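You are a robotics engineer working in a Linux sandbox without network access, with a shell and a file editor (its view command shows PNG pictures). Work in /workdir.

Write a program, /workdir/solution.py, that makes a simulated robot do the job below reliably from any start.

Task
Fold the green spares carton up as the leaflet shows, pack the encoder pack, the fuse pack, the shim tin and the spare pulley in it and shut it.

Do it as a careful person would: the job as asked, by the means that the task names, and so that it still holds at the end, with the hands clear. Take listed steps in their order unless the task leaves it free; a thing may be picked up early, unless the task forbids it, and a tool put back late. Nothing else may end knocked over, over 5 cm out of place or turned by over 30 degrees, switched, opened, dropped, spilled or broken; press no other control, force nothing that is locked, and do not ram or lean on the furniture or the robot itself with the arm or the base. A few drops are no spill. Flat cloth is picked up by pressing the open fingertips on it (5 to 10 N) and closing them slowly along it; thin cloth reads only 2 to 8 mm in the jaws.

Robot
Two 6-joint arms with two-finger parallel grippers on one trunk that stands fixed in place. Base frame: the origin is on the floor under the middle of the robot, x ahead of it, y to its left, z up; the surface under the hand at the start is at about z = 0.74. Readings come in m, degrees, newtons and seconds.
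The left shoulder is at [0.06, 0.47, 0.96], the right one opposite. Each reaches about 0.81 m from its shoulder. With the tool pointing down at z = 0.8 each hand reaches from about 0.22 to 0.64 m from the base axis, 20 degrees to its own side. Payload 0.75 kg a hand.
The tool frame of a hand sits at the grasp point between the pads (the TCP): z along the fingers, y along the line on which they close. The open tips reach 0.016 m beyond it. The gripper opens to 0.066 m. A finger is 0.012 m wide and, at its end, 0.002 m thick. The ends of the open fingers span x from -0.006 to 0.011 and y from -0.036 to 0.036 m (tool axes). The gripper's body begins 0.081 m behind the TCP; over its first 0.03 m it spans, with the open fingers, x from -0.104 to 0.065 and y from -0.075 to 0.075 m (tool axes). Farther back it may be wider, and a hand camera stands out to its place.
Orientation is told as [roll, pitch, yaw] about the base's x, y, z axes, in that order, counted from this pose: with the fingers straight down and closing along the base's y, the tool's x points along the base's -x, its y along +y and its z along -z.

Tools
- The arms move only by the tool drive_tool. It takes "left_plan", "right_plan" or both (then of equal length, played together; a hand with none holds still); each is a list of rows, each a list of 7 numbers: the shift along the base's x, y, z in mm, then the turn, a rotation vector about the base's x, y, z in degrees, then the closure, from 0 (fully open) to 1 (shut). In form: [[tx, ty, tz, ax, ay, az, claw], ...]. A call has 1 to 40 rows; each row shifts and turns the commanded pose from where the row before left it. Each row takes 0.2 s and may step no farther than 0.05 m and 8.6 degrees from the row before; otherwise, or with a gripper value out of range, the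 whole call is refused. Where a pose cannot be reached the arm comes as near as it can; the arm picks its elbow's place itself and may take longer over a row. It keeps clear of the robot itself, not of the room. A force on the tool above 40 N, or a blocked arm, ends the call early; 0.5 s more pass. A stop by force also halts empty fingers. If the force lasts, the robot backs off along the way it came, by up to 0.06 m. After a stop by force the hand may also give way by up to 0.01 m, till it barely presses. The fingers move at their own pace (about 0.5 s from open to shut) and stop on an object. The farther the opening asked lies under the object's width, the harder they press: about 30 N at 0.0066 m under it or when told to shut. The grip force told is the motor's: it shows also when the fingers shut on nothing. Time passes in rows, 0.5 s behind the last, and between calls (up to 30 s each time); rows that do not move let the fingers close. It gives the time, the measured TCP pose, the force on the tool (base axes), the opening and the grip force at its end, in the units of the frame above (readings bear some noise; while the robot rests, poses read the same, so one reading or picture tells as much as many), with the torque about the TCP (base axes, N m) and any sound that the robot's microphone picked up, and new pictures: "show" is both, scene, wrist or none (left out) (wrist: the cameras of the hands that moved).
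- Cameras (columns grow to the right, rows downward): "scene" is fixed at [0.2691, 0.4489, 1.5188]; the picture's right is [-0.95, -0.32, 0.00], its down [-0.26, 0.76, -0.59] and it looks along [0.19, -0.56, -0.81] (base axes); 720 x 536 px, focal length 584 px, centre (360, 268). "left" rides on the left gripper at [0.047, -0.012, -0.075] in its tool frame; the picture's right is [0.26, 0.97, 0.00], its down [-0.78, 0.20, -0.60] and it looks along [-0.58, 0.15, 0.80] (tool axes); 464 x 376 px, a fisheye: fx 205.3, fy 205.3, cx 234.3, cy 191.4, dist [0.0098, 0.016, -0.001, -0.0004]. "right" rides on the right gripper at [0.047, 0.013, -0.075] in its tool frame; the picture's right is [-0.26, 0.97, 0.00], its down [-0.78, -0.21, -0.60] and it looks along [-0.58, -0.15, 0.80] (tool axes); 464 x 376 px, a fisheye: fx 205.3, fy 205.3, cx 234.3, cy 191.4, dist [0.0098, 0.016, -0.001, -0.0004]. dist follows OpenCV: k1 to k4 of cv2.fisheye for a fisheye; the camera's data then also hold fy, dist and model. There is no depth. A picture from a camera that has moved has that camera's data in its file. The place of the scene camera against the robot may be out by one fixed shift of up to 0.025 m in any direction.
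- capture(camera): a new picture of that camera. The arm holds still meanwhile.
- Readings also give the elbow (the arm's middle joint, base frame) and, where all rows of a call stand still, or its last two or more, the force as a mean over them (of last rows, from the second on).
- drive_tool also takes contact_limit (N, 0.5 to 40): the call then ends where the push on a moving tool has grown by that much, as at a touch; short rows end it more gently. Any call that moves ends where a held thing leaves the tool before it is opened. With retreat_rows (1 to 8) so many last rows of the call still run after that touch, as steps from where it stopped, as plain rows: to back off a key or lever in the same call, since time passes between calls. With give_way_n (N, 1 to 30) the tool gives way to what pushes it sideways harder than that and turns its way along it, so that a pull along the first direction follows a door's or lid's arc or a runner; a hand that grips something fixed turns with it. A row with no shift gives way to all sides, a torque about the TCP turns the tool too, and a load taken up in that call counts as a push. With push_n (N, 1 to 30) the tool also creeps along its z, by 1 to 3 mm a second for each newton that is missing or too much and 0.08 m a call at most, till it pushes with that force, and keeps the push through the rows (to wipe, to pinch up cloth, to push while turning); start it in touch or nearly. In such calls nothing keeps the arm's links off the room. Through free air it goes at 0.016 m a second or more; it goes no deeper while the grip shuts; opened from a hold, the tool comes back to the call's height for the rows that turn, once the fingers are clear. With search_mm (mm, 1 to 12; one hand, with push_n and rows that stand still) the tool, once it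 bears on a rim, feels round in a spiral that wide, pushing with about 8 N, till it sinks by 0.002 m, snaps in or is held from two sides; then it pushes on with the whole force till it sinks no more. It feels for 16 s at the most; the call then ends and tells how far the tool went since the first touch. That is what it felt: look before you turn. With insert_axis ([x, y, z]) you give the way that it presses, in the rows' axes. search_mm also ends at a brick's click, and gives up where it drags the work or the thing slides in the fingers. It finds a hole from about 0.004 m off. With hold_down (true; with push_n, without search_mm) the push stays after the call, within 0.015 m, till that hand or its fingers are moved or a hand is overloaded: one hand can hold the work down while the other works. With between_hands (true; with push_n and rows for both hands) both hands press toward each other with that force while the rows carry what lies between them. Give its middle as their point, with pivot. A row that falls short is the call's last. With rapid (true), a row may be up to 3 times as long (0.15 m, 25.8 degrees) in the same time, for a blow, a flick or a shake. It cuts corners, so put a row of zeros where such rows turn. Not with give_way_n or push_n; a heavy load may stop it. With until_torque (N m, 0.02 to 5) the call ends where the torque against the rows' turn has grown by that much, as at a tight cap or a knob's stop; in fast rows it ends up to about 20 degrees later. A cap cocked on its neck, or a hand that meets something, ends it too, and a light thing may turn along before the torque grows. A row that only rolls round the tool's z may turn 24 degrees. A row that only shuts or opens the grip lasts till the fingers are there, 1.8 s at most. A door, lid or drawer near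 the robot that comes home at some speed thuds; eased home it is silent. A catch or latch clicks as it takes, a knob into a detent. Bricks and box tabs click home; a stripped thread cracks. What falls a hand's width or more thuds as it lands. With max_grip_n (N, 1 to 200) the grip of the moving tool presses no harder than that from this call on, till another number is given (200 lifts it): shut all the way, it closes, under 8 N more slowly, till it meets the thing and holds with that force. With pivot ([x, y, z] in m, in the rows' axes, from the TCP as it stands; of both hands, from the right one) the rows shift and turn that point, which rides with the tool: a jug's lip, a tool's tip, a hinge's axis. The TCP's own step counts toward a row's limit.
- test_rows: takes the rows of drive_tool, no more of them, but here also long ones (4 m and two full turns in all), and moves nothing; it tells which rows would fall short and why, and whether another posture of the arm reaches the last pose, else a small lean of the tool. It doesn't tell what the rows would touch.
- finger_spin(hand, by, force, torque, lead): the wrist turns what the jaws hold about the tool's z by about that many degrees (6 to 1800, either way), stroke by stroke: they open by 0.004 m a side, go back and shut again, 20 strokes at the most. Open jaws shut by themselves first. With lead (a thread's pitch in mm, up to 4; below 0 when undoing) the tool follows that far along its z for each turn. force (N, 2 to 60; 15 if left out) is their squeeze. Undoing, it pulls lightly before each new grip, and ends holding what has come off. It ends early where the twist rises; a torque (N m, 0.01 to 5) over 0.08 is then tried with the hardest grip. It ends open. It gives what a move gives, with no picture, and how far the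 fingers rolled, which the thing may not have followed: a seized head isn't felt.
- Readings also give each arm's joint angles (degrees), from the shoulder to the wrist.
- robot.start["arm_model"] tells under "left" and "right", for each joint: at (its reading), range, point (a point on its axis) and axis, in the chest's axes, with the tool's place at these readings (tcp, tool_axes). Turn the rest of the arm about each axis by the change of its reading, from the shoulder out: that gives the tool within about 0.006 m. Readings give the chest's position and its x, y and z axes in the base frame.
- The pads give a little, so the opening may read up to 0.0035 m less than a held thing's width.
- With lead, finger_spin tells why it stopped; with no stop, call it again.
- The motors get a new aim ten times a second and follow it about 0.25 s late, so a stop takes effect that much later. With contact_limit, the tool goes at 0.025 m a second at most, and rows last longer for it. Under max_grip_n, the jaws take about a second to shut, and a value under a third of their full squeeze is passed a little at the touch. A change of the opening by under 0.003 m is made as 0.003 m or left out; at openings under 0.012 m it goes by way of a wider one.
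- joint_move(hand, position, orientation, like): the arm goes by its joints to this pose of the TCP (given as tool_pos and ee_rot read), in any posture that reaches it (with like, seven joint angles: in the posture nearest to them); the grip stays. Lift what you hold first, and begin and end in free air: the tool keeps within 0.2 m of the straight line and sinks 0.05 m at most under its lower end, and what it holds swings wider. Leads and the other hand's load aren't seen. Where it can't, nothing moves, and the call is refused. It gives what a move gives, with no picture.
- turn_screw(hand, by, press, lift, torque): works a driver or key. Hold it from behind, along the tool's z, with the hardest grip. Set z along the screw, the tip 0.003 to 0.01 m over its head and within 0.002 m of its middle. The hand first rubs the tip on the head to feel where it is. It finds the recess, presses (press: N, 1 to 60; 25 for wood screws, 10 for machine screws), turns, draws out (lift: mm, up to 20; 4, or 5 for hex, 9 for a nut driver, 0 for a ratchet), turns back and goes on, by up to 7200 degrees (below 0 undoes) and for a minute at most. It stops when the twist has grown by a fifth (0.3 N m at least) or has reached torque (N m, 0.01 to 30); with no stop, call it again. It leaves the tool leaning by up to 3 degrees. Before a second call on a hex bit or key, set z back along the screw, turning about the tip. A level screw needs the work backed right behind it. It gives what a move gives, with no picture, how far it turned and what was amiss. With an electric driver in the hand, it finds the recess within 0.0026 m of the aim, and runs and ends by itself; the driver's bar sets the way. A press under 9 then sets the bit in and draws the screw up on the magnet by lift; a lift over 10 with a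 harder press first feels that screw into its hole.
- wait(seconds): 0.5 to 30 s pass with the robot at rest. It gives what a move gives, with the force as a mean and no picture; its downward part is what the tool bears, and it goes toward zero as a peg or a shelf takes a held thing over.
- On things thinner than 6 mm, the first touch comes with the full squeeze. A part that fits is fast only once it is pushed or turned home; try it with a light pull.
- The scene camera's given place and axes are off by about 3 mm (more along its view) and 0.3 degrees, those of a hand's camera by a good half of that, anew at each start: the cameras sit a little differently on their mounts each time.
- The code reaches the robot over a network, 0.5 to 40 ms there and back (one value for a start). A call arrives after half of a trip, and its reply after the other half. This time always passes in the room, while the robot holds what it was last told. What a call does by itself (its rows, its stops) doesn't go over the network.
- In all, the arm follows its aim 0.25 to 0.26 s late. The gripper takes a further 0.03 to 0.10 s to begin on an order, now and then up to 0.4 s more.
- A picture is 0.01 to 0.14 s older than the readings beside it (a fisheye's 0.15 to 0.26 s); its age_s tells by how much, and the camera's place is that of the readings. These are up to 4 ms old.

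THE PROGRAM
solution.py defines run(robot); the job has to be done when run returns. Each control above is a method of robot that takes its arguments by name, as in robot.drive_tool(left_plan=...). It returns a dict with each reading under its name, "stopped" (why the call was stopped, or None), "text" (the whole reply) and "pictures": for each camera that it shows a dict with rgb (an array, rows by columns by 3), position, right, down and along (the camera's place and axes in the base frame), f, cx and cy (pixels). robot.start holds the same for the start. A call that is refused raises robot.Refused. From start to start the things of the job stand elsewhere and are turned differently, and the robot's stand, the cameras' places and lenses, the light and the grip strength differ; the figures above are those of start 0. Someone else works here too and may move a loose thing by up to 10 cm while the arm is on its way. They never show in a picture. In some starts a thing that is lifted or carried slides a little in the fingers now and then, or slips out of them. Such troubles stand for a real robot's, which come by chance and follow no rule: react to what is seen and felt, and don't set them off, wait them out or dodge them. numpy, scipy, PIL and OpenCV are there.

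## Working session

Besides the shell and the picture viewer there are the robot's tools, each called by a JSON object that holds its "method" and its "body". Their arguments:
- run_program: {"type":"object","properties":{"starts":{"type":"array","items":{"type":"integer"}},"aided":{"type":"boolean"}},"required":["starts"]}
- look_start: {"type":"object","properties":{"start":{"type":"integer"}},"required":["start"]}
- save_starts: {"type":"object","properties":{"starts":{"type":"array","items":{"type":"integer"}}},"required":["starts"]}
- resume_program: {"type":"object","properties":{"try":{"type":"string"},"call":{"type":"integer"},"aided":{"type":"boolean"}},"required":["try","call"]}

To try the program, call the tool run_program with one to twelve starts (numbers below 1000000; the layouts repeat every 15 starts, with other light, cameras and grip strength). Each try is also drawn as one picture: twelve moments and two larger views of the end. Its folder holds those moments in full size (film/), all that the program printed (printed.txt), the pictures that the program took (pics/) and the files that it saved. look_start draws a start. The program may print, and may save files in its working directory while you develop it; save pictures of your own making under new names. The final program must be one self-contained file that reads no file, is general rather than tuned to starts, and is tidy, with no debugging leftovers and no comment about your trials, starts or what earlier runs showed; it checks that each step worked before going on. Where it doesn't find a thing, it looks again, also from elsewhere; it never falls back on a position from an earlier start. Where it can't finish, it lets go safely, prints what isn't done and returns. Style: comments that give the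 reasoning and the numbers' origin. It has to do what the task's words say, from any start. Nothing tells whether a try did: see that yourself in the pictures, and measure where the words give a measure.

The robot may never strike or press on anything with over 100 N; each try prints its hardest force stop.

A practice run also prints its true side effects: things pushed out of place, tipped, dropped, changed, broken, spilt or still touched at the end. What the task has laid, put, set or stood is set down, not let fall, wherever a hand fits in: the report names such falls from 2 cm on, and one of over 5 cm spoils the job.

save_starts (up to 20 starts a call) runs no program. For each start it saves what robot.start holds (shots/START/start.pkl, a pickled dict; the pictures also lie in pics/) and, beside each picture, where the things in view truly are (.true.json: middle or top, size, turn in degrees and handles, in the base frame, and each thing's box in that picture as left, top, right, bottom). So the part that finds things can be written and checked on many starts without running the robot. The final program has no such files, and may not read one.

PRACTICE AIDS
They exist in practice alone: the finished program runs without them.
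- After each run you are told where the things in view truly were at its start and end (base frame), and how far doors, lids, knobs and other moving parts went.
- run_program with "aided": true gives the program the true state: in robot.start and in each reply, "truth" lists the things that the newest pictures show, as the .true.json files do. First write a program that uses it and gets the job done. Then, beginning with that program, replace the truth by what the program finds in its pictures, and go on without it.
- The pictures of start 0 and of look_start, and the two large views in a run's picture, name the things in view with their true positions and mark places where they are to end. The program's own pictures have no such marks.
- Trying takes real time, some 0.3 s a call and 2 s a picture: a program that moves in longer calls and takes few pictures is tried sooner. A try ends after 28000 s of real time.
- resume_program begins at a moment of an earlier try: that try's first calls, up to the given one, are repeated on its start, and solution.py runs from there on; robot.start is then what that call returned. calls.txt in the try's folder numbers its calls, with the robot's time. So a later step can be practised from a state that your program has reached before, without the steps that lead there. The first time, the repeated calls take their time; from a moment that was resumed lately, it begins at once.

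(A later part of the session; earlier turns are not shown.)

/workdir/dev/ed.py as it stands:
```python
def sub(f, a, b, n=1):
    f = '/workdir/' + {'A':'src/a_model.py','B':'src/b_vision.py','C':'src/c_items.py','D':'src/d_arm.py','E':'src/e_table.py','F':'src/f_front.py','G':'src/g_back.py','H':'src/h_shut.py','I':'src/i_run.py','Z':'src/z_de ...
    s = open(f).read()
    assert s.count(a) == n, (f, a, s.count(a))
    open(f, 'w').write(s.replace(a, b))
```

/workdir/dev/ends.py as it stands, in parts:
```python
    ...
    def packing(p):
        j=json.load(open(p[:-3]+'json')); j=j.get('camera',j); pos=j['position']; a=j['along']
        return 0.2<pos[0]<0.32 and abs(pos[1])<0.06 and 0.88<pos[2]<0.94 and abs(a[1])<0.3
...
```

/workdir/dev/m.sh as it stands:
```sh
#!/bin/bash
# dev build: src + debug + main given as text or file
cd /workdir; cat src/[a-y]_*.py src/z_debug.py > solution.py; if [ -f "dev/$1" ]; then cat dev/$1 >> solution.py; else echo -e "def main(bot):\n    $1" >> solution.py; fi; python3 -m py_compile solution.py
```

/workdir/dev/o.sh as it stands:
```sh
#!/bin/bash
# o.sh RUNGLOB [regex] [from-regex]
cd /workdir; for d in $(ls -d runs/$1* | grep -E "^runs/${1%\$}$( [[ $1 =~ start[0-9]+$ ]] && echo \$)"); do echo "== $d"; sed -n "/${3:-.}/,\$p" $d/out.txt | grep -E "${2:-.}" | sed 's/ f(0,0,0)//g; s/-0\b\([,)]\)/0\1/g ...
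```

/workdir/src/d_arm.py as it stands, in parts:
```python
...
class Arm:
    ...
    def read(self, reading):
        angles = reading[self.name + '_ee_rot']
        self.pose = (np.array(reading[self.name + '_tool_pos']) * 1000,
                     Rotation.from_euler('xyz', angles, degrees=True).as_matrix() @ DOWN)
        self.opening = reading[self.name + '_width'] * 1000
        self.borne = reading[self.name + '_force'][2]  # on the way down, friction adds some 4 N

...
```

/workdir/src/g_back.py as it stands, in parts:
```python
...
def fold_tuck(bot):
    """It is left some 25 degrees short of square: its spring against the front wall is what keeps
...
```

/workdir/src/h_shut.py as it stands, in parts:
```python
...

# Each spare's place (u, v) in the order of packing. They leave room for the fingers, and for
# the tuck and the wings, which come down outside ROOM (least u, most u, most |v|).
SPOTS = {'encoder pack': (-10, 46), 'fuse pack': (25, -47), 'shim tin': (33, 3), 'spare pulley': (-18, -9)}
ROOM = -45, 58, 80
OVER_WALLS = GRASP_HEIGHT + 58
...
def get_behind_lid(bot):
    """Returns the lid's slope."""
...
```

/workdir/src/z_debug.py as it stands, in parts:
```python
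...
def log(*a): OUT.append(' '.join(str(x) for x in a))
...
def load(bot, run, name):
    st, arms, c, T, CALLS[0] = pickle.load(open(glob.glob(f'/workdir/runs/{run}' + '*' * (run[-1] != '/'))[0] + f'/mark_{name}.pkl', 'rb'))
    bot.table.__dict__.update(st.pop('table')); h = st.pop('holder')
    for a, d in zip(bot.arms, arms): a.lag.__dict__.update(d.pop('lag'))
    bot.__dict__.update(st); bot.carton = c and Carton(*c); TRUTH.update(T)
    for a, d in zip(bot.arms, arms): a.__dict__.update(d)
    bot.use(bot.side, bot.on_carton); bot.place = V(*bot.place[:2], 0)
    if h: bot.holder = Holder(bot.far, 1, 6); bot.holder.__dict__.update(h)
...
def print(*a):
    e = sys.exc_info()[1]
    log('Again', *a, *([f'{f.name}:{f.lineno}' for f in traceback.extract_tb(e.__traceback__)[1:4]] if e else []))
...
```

```bash
cd /workdir; sed -n '/MARK crease/,$p' runs/099_start30/out.txt | cut -c1-190 | sed 's/ f(0,0,0)//g' | grep -E "shut_lid|tuck_in" | head -24; echo; python3 - <<'E'
import re,glob
for f in sorted(glob.glob('runs/0[89]*/out.txt')):
    T=open(f).read()
    e=re.findall(r'>> #\d+ shut_lid:\d+ r .*',T)
    if not e: continue
    t=re.findall(r'>> #\d+ fold_tuck.* lf=(\d+)',T); g=re.findall(r'>> #\d+ get_behind_lid.* (bw=\S+ l=\S+)',T)
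    p=re.findall(r'shut_lid:\d+ L\((\S+)\) e\((\S+)\) f\((\S+)\) F\((\S+)\)',T)
    print(f[5:16],t[-1:] ,g[:1],' '.join(re.findall(r'(?:wt|iw|bw|l|lf|llw|rlw)=\d+',e[0].split('est')[1])), [x for x in p if x[2].endswith('-10') or x[2].endswith('-9') or x[2].endswith('-8')][:1])
E
```

```text
[1100] tuck_in:2103 L(7,-9,54) e(3.2,-8.5,3.5) f(-0,0,-6) F(-2,-6,12) w0/24 R(-78,0,55) e(-0.2,0.4,-0.8) F(7,-8,-4) w0/26 !!NEAR {'l-carton': 1}
[1101] shut_lid:2116 L(5,-9,54) e(1.9,-8.7,11.1) f(1,0,-10) F(-1,-3,23) w0/24 
[1113] shut_lid:2118 L(5,1,70) e(1.8,1.1,-2.6) F(-3,-3,-5) w0/24 
[1115] shut_lid:2119 L(112,2,122) e(1.5,1.6,2.5) F(-7,-8,-4) w66/0 R(-120,-1,91) e(0.1,-1.3,1.2) F(5,-6,-5) w66/0 
   >> #64 shut_lid:2121 r m0.89 fix(2.8,-4.1,4.4,1.6,0.5,-2.5) true (393,-20,87) est (-7.5,3.5,2.3)  lbe=89 rbe=89 wt=85 iw=94~90 bw=86 l=87 llw=98 rlw=99 lf=90
Again Trying to shut the lid: the lid has not stayed shut shut_lid:2125
[1139] shut_lid:2112 L(6,5,90) e(2.6,5.0,-2.3) F(6,7,3) w66/0 
   >> #67 shut_lid:2112 l m0.90 fix(2.7,-3.7,0.8,1.8,-1.4,-0.4) true (393,-20,87) est (5.6,1.5,1.4)  lbe=89 rbe=89 wt=85 iw=94~90 bw=86 l=87~97 llw=98 rlw=99 lf=90
[1141] shut_lid:2113 L(3,-2,70) e(-0.7,-2.3,2.6) F(-1,-1,2) w0/26 
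[1142] shut_lid:2113 L(4,0,67) e(0.9,0.5,-1.0) F(-0,-1,2) w0/26 
[1144] shut_lid:2116 L(3,1,50) e(-0.6,1.0,7.7) f(1,0,-10) F(8,9,22) w0/25 
[1156] shut_lid:2118 L(3,-1,72) e(0.1,-0.6,-0.3) F(-7,-7,-5) w0/26 
[1158] shut_lid:2119 L(115,-1,124) e(5.2,-0.9,3.6) F(-4,-8,-4) w66/0 R(-122,-2,91) e(-2.0,-2.1,0.6) F(-2,4,2) w66/0 
   >> #68 shut_lid:2121 r m0.81 fix(5.0,-3.7,5.4,1.5,0.3,-3.2) true (393,-20,87) est (-1.7,2.8,1.6)  lbe=89 rbe=89 wt=85 iw=94~90 bw=86 l=85 llw=98 rlw=99 lf=91
Again Trying to shut the lid: the lid has not stayed shut shut_lid:2125
[1182] shut_lid:2112 L(4,3,94) e(1.0,3.3,1.8) F(-1,-2,4) w66/0 
   >> #71 shut_lid:2112 l m0.88 fix(2.7,-2.6,0.9,2.5,-1.6,-0.4) true (393,-20,87) est (8.5,1.4,1.3)  ls=90~85 lbe=89 rbe=89 fw=89~94 wt=85 iw=94~90 bw=86 l=85~96 llw=98 rlw=99 lf=91
[1184] shut_lid:2113 L(3,-1,68) e(-0.0,-0.6,0.3) F(-1,-2,2) w0/24 
[1186] shut_lid:2116 L(3,2,50) e(-0.5,1.7,7.7) f(1,0,-10) F(11,12,23) w0/24 
[1198] shut_lid:2118 L(7,1,67) e(3.8,0.5,-5.7) F(-2,-2,-6) w0/23 
[1200] shut_lid:2119 L(112,1,122) e(1.7,0.7,1.7) F(-5,-8,-6) w66/0 R(-119,-1,90) e(0.5,-0.8,-0.2) F(-3,6,2) w66/0 
   >> #72 shut_lid:2121 r m0.75 fix(5.2,-3.7,4.3,1.9,0.3,-3.3) true (394,-21,87) est (0.9,3.0,1.5)  ls=90~85 lbe=89 rbe=90 fw=89~94 wt=85 iw=94~90 bw=86 l=86 llw=98 rlw=99 lf=91
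Again Trying to shut the lid: the lid has not stayed shut shut_lid:2125
[1224] shut_lid:2112 L(6,3,92) e(2.9,3.4,-0.0) F(2,2,4) w66/0 

082_start11 ['66'] ['bw=50 l=22'] wt=84 iw=95 bw=55 l=60 llw=99 rlw=102 [('-1,8,44', '-4.6,7.5,1.0', '1,0,-10', '3,5,15')]
082_start20 ['69'] ['bw=50 l=23'] wt=83 iw=96 bw=87 l=93 llw=101 rlw=102 lf=86 [('2,1,46', '-1.0,0.8,3.1', '1,0,-10', '9,5,20')]
082_start23 ['66'] ['bw=50 l=24'] wt=83 iw=96 bw=87 l=91 llw=96 rlw=97 lf=87 [('5,-5,49', '1.9,-4.7,6.4', '1,0,-10', '7,3,22')]
082_start27 ['72'] ['bw=50 l=23'] wt=83 iw=96 bw=87 l=96 llw=96 rlw=102 lf=84 [('-0,-1,52', '-3.5,-0.5,9.6', '1,0,-10', '4,4,22')]
082_start28 ['71'] ['bw=50 l=23'] wt=83 iw=96 bw=87 l=93 llw=92 rlw=96 lf=87 [('3,1,45', '0.2,0.9,2.6', '1,0,-10', '7,5,18')]
085_start11 [] ['bw=50 l=22'] wt=84 iw=95 bw=87 l=96 llw=100 rlw=102 lf=84 [('3,2,43', '-0.1,2.3,0.5', '1,0,-10', '-1,-1,18')]
086_start11 [] ['bw=50 l=22'] wt=84 iw=95 bw=88 l=94 llw=100 rlw=103 lf=85 [('4,1,44', '0.6,1.3,1.1', '1,0,-10', '4,5,16')]
087_start11 [] ['bw=50 l=22'] wt=84 iw=95 bw=87 l=94 llw=99 rlw=103 lf=86 [('6,-3,43', '3.1,-3.0,0.6', '1,0,-10', '3,2,14')]
088_start22 ['70'] ['bw=50 l=24'] wt=82 iw=97 bw=87 l=93 llw=95 rlw=100 lf=87 [('5,2,45', '1.4,2.1,2.6', '1,0,-10', '9,7,20')]
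088_start26 ['69'] ['bw=50 l=23'] wt=84 iw=95 bw=88 l=96 llw=98 rlw=102 lf=84 [('-0,1,53', '-3.6,0.8,10.8', '1,0,-10', '6,7,23')]
088_start32 ['69'] ['bw=49 l=24'] wt=82 iw=97 bw=86 l=86 llw=102 rlw=96 lf=91 [('3,-3,54', '-0.0,-3.3,11.4', '1,0,-10', '13,10,26')]
088_start33 ['72'] ['bw=50 l=26'] wt=82 iw=97 bw=87 l=93 llw=96 rlw=96 lf=86 [('5,-1,44', '1.6,-1.4,1.5', '1,0,-10', '5,3,18')]
088_start34 ['71'] ['bw=50 l=24'] wt=83 iw=96 bw=87 l=94 llw=98 rlw=98 lf=86 [('3,3,45', '-0.7,3.1,2.0', '1,0,-10', '5,5,19')]
088_start36 ['72'] ['bw=50 l=27'] wt=83 iw=96 bw=87 l=94 llw=96 rlw=96 lf=85 [('0,6,44', '-3.2,5.6,1.6', '1,0,-10', '6,8,17')]
092_start24 ['66'] ['bw=50 l=25'] wt=85 iw=95 bw=87 l=92 llw=96 rlw=96 lf=86 [('4,-4,50', '1.0,-3.8,7.4', '1,0,-10', '8,4,22')]
092_start25 ['72'] ['bw=50 l=24'] wt=83 iw=96 bw=87 l=94 llw=98 rlw=96 lf=86 [('1,5,43', '-2.0,4.6,0.8', '1,0,-10', '6,6,18')]
092_start29 ['76'] ['bw=49 l=24'] wt=83 iw=96 bw=87 l=92 llw=96 rlw=96 lf=87 [('5,-1,46', '2.0,-1.5,3.6', '1,0,-10', '5,3,21')]
092_start34 ['68'] ['bw=50 l=22'] wt=83 iw=96 bw=87 l=94 llw=96 rlw=100 lf=86 [('5,1,44', '1.3,0.8,1.8', '1,0,-10', '6,4,19')]
092_start46 ['71'] ['bw=50 l=24'] wt=83 iw=96 bw=87 l=94 llw=93 rlw=100 lf=86 [('2,4,45', '-1.0,4.0,2.5', '1,0,-10', '10,10,20')]
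092_start50 ['68'] ['bw=50 l=23'] wt=84 iw=95 bw=87 l=94 llw=99 rlw=96 lf=86 [('4,2,46', '0.3,2.3,3.1', '1,0,-10', '10,7,20')]
095_start19 ['64'] ['bw=50 l=22'] wt=83 iw=96 bw=87 l=95 llw=97 rlw=100 lf=85 [('1,7,43', '-2.3,6.6,0.7', '1,0,-10', '9,10,20')]
095_start21 ['76'] ['bw=50 l=26'] wt=82 iw=97 bw=87 l=92 llw=95 rlw=96 lf=87 [('3,6,43', '-0.4,5.9,0.0', '1,0,-10', '8,7,18')]
095_start22 ['69'] ['bw=50 l=24'] wt=82 iw=97 bw=87 l=94 llw=97 rlw=95 lf=86 [('2,3,45', '-1.3,3.2,2.2', '1,0,-10', '6,7,18')]
095_start27 ['73'] ['bw=50 l=22'] wt=81 iw=98 bw=87 l=93 llw=99 rlw=96 lf=87 [('3,2,44', '-0.0,2.1,1.4', '1,0,-10', '11,10,19')]
095_start28 ['69'] ['bw=50 l=24'] wt=83 iw=96 bw=87 l=93 llw=96 rlw=101 lf=86 [('4,4,45', '0.8,3.6,2.0', '1,0,-10', '8,7,18')]
095_start29 ['82'] ['bw=50 l=24'] wt=84 iw=95 bw=52 l=55 llw=102 rlw=95 lf=82 [('5,-3,46', '2.1,-3.0,3.5', '1,0,-10', '3,-1,20')]
098_start30 ['71'] ['bw=50 l=25'] wt=84 iw=95 bw=87 l=93 llw=96 rlw=99 lf=87 [('6,-3,46', '2.9,-2.8,3.0', '1,0,-10', '7,2,21')]
098_start31 ['72'] ['bw=50 l=24'] wt=83 iw=96 bw=87 l=93 llw=96 rlw=100 lf=87 [('4,3,46', '0.2,2.6,3.0', '1,0,-10', '7,6,18')]
098_start35 ['64'] ['bw=50 l=23'] wt=84 iw=95 bw=87 l=96 llw=99 rlw=102 lf=84 [('-0,6,44', '-3.4,5.8,1.4', '1,0,-10', '3,2,17')]
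098_start37 ['71'] ['bw=50 l=24'] wt=83 iw=96 bw=87 l=93 llw=93 rlw=103 lf=86 [('2,-2,53', '-1.7,-1.9,10.3', '1,0,-10', '3,2,24')]
098_start38 ['68'] ['bw=50 l=26'] wt=84 iw=95 bw=87 l=94 llw=98 rlw=96 lf=86 [('5,-2,46', '2.0,-2.0,3.6', '1,0,-10', '11,9,20')]
098_start44 ['68'] ['bw=50 l=25'] wt=83 iw=96 bw=87 l=93 llw=98 rlw=98 lf=86 [('5,-2,45', '2.2,-1.9,2.6', '1,0,-10', '10,9,20')]
099_start30 ['70'] ['bw=50 l=25'] wt=85 iw=94 bw=86 l=87 llw=98 rlw=99 lf=90 [('5,-9,54', '1.9,-8.7,11.1', '1,0,-10', '-1,-3,23')]
```

View /workdir/runs/099_start30/film.png

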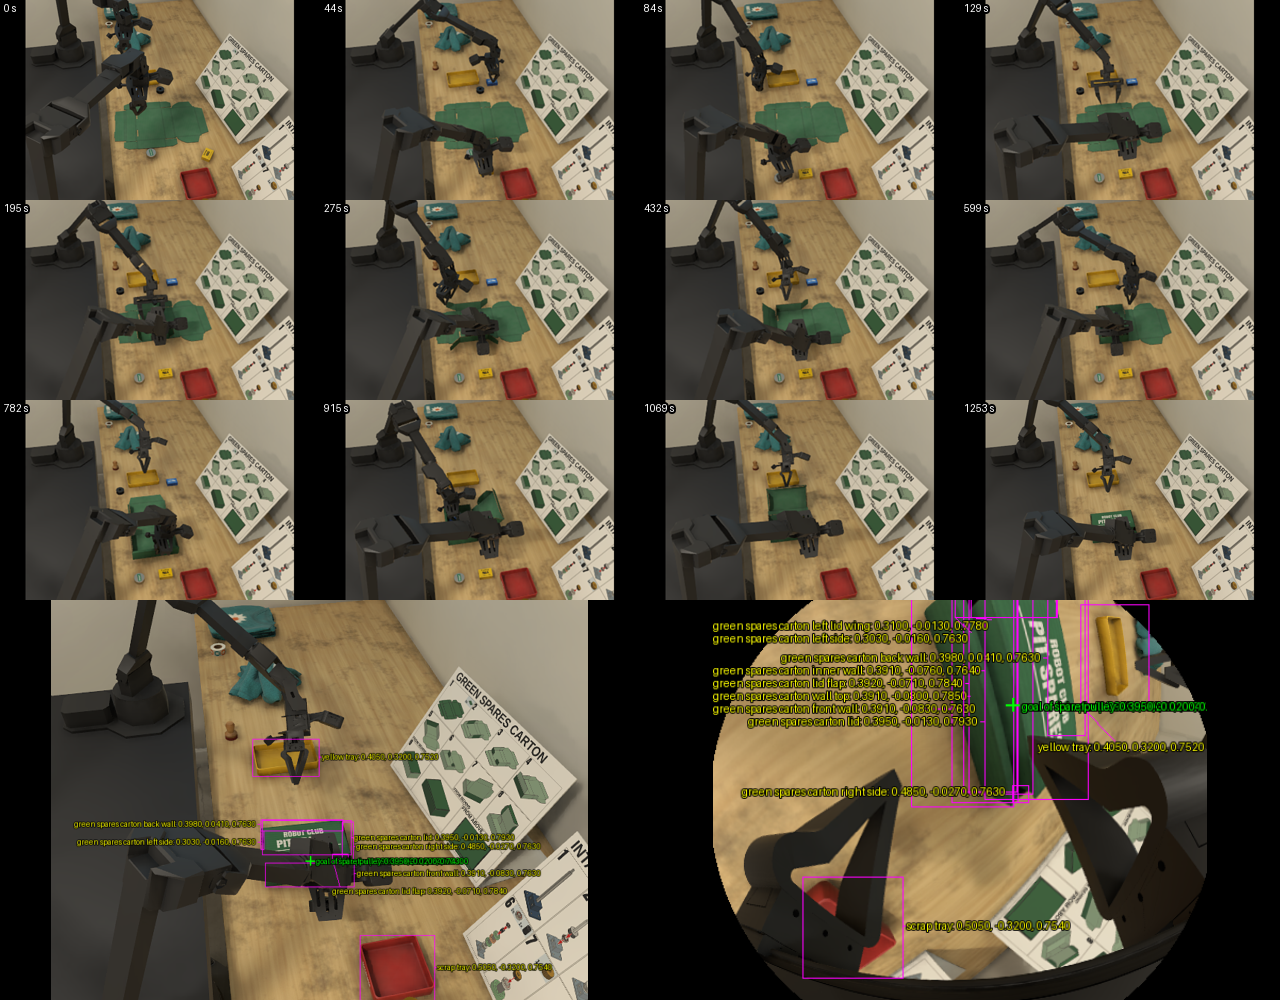

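```bash
cd /workdir; cat dev/mont.py | head -30; grep "^packed" runs/099_start30/out.txt; python3 - <<'E'
import pickle,numpy as np
for run in ('099_start30','088_start32','098_start37','088_start26'):
    P=pickle.load(open(f'runs/{run}/log.pkl','rb'))
    print(run)
    last={}
    for i,p in enumerate(P):
        T={t['name']:t for t in p.get('truth') or []}
        c=T.get('green spares carton')
        for n in ('encoder pack','fuse pack','shim tin','spare pulley'):
            if n in T and c:
                a=np.radians(c['yaw']+90); d=(np.array(T[n]['centre'])-np.array(c['centre']))*1000
                last[n]=(i,p['tag'],round(d[0]*np.cos(a)+d[1]*np.sin(a)),round(-d[0]*np.sin(a)+d[1]*np.cos(a)),round(d[2]),round((T[n]['yaw']-c['yaw']-90)%180))
    for n,v in last.items(): print('  ',n,v)
E
```

```text
import sys,pickle,cv2,numpy as np,glob
# usage: mont.py run[_startN] idx,idx,...|all|cam [cols] [width] [gamma]
def pics(pat):
    return pickle.load(open(sorted(glob.glob(f'/workdir/runs/{pat}' if '_' in pat else f'/workdir/runs/{pat}*'))[-1]+'/log.pkl','rb'))
if __name__=='__main__':
  cols=int(sys.argv[3]) if len(sys.argv)>3 else 3
  W=int(sys.argv[4]) if len(sys.argv)>4 else 464
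  g=float(sys.argv[5]) if len(sys.argv)>5 else 0.7
  ims=[]
  for pat in sys.argv[1].split(','):
    L=pics(pat); a=sys.argv[2]
    idx=[i for i,e in enumerate(L) if a=='all' or e['cam']==a] if a[0].isalpha() else [int(x) for x in a.split(',')]
    for i in idx:
        e=L[i]; im=e['pic']['rgb']; im=(255*(im/255.)**g).astype('u1')
        if e['cam']=='scene' and e.get('truth'):
            c=[t for t in e['truth'] if t['name']=='green spares carton']
            if c:
                p=e['pic']; d=np.array(c[0]['centre'])+[0.03,0,0.03]-p['position']; z=d@p['along']
                x=d@p['right']/z*p['f']+p['cx']; y=d@p['down']/z*p['f']+p['cy']; h=0.2/z*p['f']
                im=cv2.warpAffine(im,np.array([[W/2/h,0,W/2-x*W/2/h],[0,W/2/h,W*.405-y*W/2/h]]),(W,int(W*.81)),flags=cv2.INTER_CUBIC)
        im=cv2.resize(im,(W,int(W*.81)),interpolation=cv2.INTER_CUBIC)
        cv2.putText(im,f"{i} {e['tag']}",(4,16),0,0.5,(255,0,0),2); ims.append(im)
  while len(ims)%cols: ims.append(0*ims[0])
  cv2.imwrite('/tmp/m.png',np.vstack([np.hstack(ims[i:i+cols]) for i in range(0,len(ims),cols)])[:,:,::-1])
packed {'enc': '(-13,51,177)', 'fus': '(25,-49,179)', 'shi': '(26,4,1)', 'spa': '(-17,-10,-1)'}
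099_start30
   encoder pack (63, '__init__:2056', -21, 50, 11, 176)
   fuse pack (76, 'shut_lid:2121', 23, -49, 11, 179)
   shim tin (76, 'shut_lid:2121', 23, 2, 11, 78)
   spare pulley (76, 'shut_lid:2121', -23, -10, 10, 7)
088_start32
   encoder pack (97, 'end+30', -22, 48, 11, 1)
   fuse pack (97, 'end+30', 21, -49, 11, 1)
   shim tin (97, 'end+30', 29, 2, 11, 94)
   spare pulley (97, 'end+30', -27, -9, 10, 145)
098_start37
   encoder pack (95, 'end+30', -14, 46, 11, 3)
   fuse pack (95, 'end+30', 18, -51, 11, 0)
   shim tin (95, 'end+30', 26, -2, 11, 79)
   spare pulley (95, 'end+30', -22, -10, 10, 42)
088_start26
   encoder pack (83, 'end+30', -17, 45, 11, 0)
   fuse pack (83, 'end+30', 20, -49, 11, 1)
   shim tin (83, 'end+30', 23, 2, 11, 32)
   spare pulley (83, 'end+30', -25, -9, 10, 53)
```

```bash
cd /workdir; cat > dev/drift.py <<'E'
import pickle,numpy as np,glob,sys
for run in sorted(sum((glob.glob(f'runs/{a}*') for a in sys.argv[1:]),[])):
    try: P=pickle.load(open(f'{run}/log.pkl','rb'))
    except Exception: continue
    out={}
    for i,p in enumerate(P):
        T={t['name']:t for t in p.get('truth') or []}
        c=T.get('green spares carton')
        for n in ('encoder pack','spare pulley'):
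            if n in T and c:
                a=np.radians(c['yaw']+90); d=(np.array(T[n]['centre'])-np.array(c['centre']))*1000
                u,v=d[0]*np.cos(a)+d[1]*np.sin(a),-d[0]*np.sin(a)+d[1]*np.cos(a)
                if abs(u)<60 and abs(v)<90 and d[2]<16 and T.get('green spares carton front wall',{'now':90})['now']>80:
                    L=out.setdefault(n,[])
                    if not L or abs(L[-1][1]-u)>1.6: L.append((p['tag'].split(':')[0][:9],round(u)))
    if out: print(run[5:],*[' | '+' '.join(f'{t}:{u}' for t,u in L) for L in out.values()])
E
python3 dev/drift.py 088 092 095 098 099
```

```text
088_start22  | put_in:-9  | put_in:-17
088_start26  | put_in:-11 get_behin:-17  | put_in:-22 get_behin:-24
088_start32  | put_in:-13 get_behin:-27 get_behin:-20  | put_in:-24 get_behin:-27
088_start33  | put_in:-8 __init__:-10  | put_in:-20 __init__:-22
088_start34  | put_in:-11  | put_in:-23 shut_lid:-25
088_start36  | put_in:-11 get_behin:-13  | put_in:-19
092_start24  | put_in:-13 shut_lid:-15  | put_in:-24 get_behin:-26 shut_lid:-23
092_start25  | put_in:-10  | put_in:-24 get_behin:-26
092_start29  | put_in:-4 bring:-7  | put_in:-13
092_start34  | put_in:-13 get_behin:-15  | put_in:-22 get_behin:-24
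092_start46  | put_in:-12 get_behin:-14 shut_lid:-16  | put_in:-14 __init__:-16
092_start50  | put_in:-13  | put_in:-23
095_start19  | put_in:-11 shut_lid:-13  | put_in:-23 shut_lid:-25
095_start21  | put_in:-8 get_behin:-11  | put_in:-19 get_behin:-21
095_start22  | put_in:-12 put_in:-10 __init__:-12  | put_in:-18 __init__:-20
095_start27  | put_in:-15 __init__:-17  | put_in:-26 __init__:-28
095_start28  | put_in:-12  | put_in:-22 get_behin:-24
095_start29  | put_in:-5 survey:-7  | put_in:-13 survey:-15 __init__:-17
098_start30  | put_in:-12 get_behin:-16  | put_in:-25 __init__:-27
098_start31  | put_in:-11 bring:-13  | put_in:-23 get_behin:-25
098_start35  | put_in:-11 get_behin:-13 shut_lid:-11  | put_in:-23 get_behin:-25
098_start37  | put_in:-11 get_behin:-14 __init__:-16 shut_lid:-14  | put_in:-21 __init__:-23
098_start38  | put_in:-8 shut_lid:-10  | put_in:-20
098_start44  | put_in:-4  | put_in:-18
099_start30  | put_in:-16 get_behin:-25 get_behin:-20  | put_in:-20 get_behin:-22
```

```bash
cd /workdir; python3 - <<'E'
exec(open('/workdir/dev/ed.py').read())
sub('H', """# Each spare's place (u, v) in the order of packing. They leave room for the fingers, and for
# the tuck and the wings, which come down outside ROOM (least u, most u, most |v|).
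SPOTS = {'encoder pack': (-10, 46), 'fuse pack': (25, -47), 'shim tin': (33, 3), 'spare pulley': (-18, -9)}""",
"""# Each spare's place (u, v) in the order of packing. They leave room for the fingers, and for
# the tuck and the wings, which come down outside ROOM (least u, most u, most |v|). The front left
# corner stays empty: the wall is pinched there, and a finger would draw an item under the tuck.
SPOTS = {'encoder pack': (23, 47), 'fuse pack': (-8, -48), 'shim tin': (34, -5), 'spare pulley': (-16, 5)}""")
E
dev/m.sh "job(bot)"; grep "MARK back " runs/099_start30/out.txt runs/088_start32/out.txt runs/098_start37/out.txt
```

```text
runs/099_start30/out.txt:MARK back call 492 t 866.0
runs/088_start32/out.txt:MARK back call 452 t 799.3
runs/098_start37/out.txt:MARK back call 445 t 765.6
```

{"method": "resume_program", "body": {"try": "099_start30", "call": 492, "aided": true}}

```text
start 30: the program ran to its end; ended at 1153 s after 162 calls; force stops 0; side effects: none; picture: runs/100_start30/film.png
truly, at the start (base frame, m): green spares carton middle [0.386, 0.015, 0.741], turned -96.0 degrees; encoder pack middle [0.357, 0.216, 0.749], turned 75.0 degrees; green spares carton inside top [0.388, 0.015, 0.743], turned -96.0 degrees; fuse pack middle [0.584, -0.201, 0.749], turned 51.0 degrees; shim tin middle [0.363, -0.15, 0.749], turned -88.0 degrees; spare pulley middle [0.478, 0.217, 0.748], turned 172.0 degrees; green spares carton right front ear middle [0.29, -0.088, 0.741], turned to -0.0 degrees (shut 90.0, open 0.0); green spares carton right side middle [0.375, -0.097, 0.741], turned to 0.0 degrees (shut 90.0, open 0.0); green spares carton left front ear middle [0.314, 0.137, 0.741], turned to -0.0 degrees (shut 90.0,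 open 0.0); green spares carton right back ear middle [0.457, -0.106, 0.741], turned to 0.0 degrees (shut 90.0, open 0.0); green spares carton left side middle [0.398, 0.128, 0.741], turned to 0.0 degrees (shut 90.0, open 0.0); green spares carton front wall middle [0.304, 0.024, 0.741], turned to -0.0 degrees (shut 90.0, open 0.0); green spares carton wall top middle [0.279, 0.027, 0.741], turned to -0.0 degrees (shut 90.0, open 0.0); green spares carton inner wall middle [0.255, 0.029, 0.741], turned to 0.0 degrees (shut 90.0, open 0.0); green spares carton left back ear middle [0.48, 0.119, 0.741], turned to 0.0 degrees (shut 90.0, open 0.0); green spares carton back wall middle [0.469, 0.007, 0.741], turned to -0.0 degrees (shut 90.0, open 0.0)
truly, at the end (base frame, m): green spares carton inside top [0.388, -0.013, 0.743], turned -5.0 degrees; green spares carton wall top middle [0.383, -0.073, 0.785], turned to 84.3 degrees (shut 90.0, open 0.0); green spares carton front wall middle [0.382, -0.077, 0.763], turned to 89.3 degrees (shut 90.0, open 0.0); yellow tray middle [0.405, 0.32, 0.752], turned -180.0 degrees; green spares carton lid flap middle [0.383, -0.065, 0.761], turned to 83.5 degrees (shut 90.0, open 0.0); green spares carton back wall middle [0.393, 0.047, 0.763], turned to 87.3 degrees (shut 90.0, open 0.0); scrap tray middle [0.505, -0.32, 0.754], turned -90.0 degrees; green spares carton lid middle [0.388, -0.008, 0.781], turned to 96.0 degrees (shut 90.0, open 0.0); green spares carton right side middle [0.478, -0.023, 0.763], turned to 91.6 degrees (shut 90.0, open 0.0); green spares carton left lid wing middle [0.303, -0.003, 0.765], turned to 98.2 degrees (shut 90.0, open 0.0); green spares carton left side middle [0.296, -0.007, 0.763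], turned to 90.7 degrees (shut 90.0, open 0.0); green wheel middle [0.455, -0.48, 0.901], turned -90.0 degrees; roller spacer middle [0.455, -0.48, 0.92], turned -90.0 degrees; roller bearing middle [0.455, -0.48, 0.937], turned -90.0 degrees; orange wheel middle [0.455, -0.48, 0.863], turned -90.0 degrees; roller thumb nut middle [0.455, -0.48, 0.95], turned -90.0 degrees
truly, parts that move: green spares carton right front ear turns from 90 (shut) to 0 (open) degrees: -0 at the start, -0 to 90.1 on the way, 89.6 at the end; green spares carton right side turns from 90 (shut) to 0 (open) degrees: 0 at the start, 0 to 92.1 on the way, 91.6 at the end; green spares carton left front ear turns from 90 (shut) to 0 (open) degrees: -0 at the start, -0 to 90.1 on the way, 89.6 at the end; green spares carton right back ear turns from 90 (shut) to 0 (open) degrees: 0 at the start, -39.8 to 153.5 on the way, 89.4 at the end; green spares carton left side turns from 90 (shut) to 0 (open) degrees: 0 at the start, 0 to 92.1 on the way, 90.7 at the end; green spares carton front wall turns from 90 (shut) to 0 (open) degrees: -0 at the start, -0 to 90.7 on the way, 89.3 at the end; green spares carton wall top turns from 90 (shut) to 0 (open) degrees: -0 at the start, -0 to 98.8 on the way, 84.3 at the end; green spares carton inner wall turns from 90 (shut) to 0 (open) degrees: 0 at the start, 0 to 110 on the way, 94.7 at the end
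```

```bash
cd /workdir; W=170 dev/o.sh 100 "Again|FAIL|CRASH|40 N|END|^packed|end\+30|put_in.*NEAR|set_down.*NEAR"; cat > dev/where.py <<'E'
import pickle,numpy as np,glob,sys
for run in sorted(sum((glob.glob(f'runs/{a}*') for a in sys.argv[1:]),[])):
    P=pickle.load(open(f'{run}/log.pkl','rb')); last={}
    for p in P:
        T={t['name']:t for t in p.get('truth') or []}; c=T.get('green spares carton')
        for n in ('encoder pack','fuse pack','shim tin','spare pulley'):
            if n in T and c:
                a=np.radians(c['yaw']+90); d=(np.array(T[n]['centre'])-np.array(c['centre']))*1000
                last[n]=f"{n[:3]}({d[0]*np.cos(a)+d[1]*np.sin(a):.0f},{-d[0]*np.sin(a)+d[1]*np.cos(a):.0f},{d[2]:.0f})"
    print(run[5:],*last.values())
E
python3 dev/where.py 100; python3 dev/drift.py 100
```

```text
== runs/100_start30
packed {'enc': '(19,48,-1)', 'fus': '(-8,-49,0)', 'shi': '(30,-4,0)', 'spa': '(-16,6,-2)'}
   >> #25 end+30 true (387,-15,85) est None  lbe=89 rbe=89 wt=84 iw=95 bw=87 l=96 llw=98 rlw=99 lf=84
END t=1153 calls=654 pics=26 real=287 cpu=9 from 07:35:37
100_start30 enc(17,49,11) fus(-14,-48,11) shi(26,-6,11) spa(-22,4,10)
100_start30  | put_in:18  | put_in:-19 __init__:-22
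```

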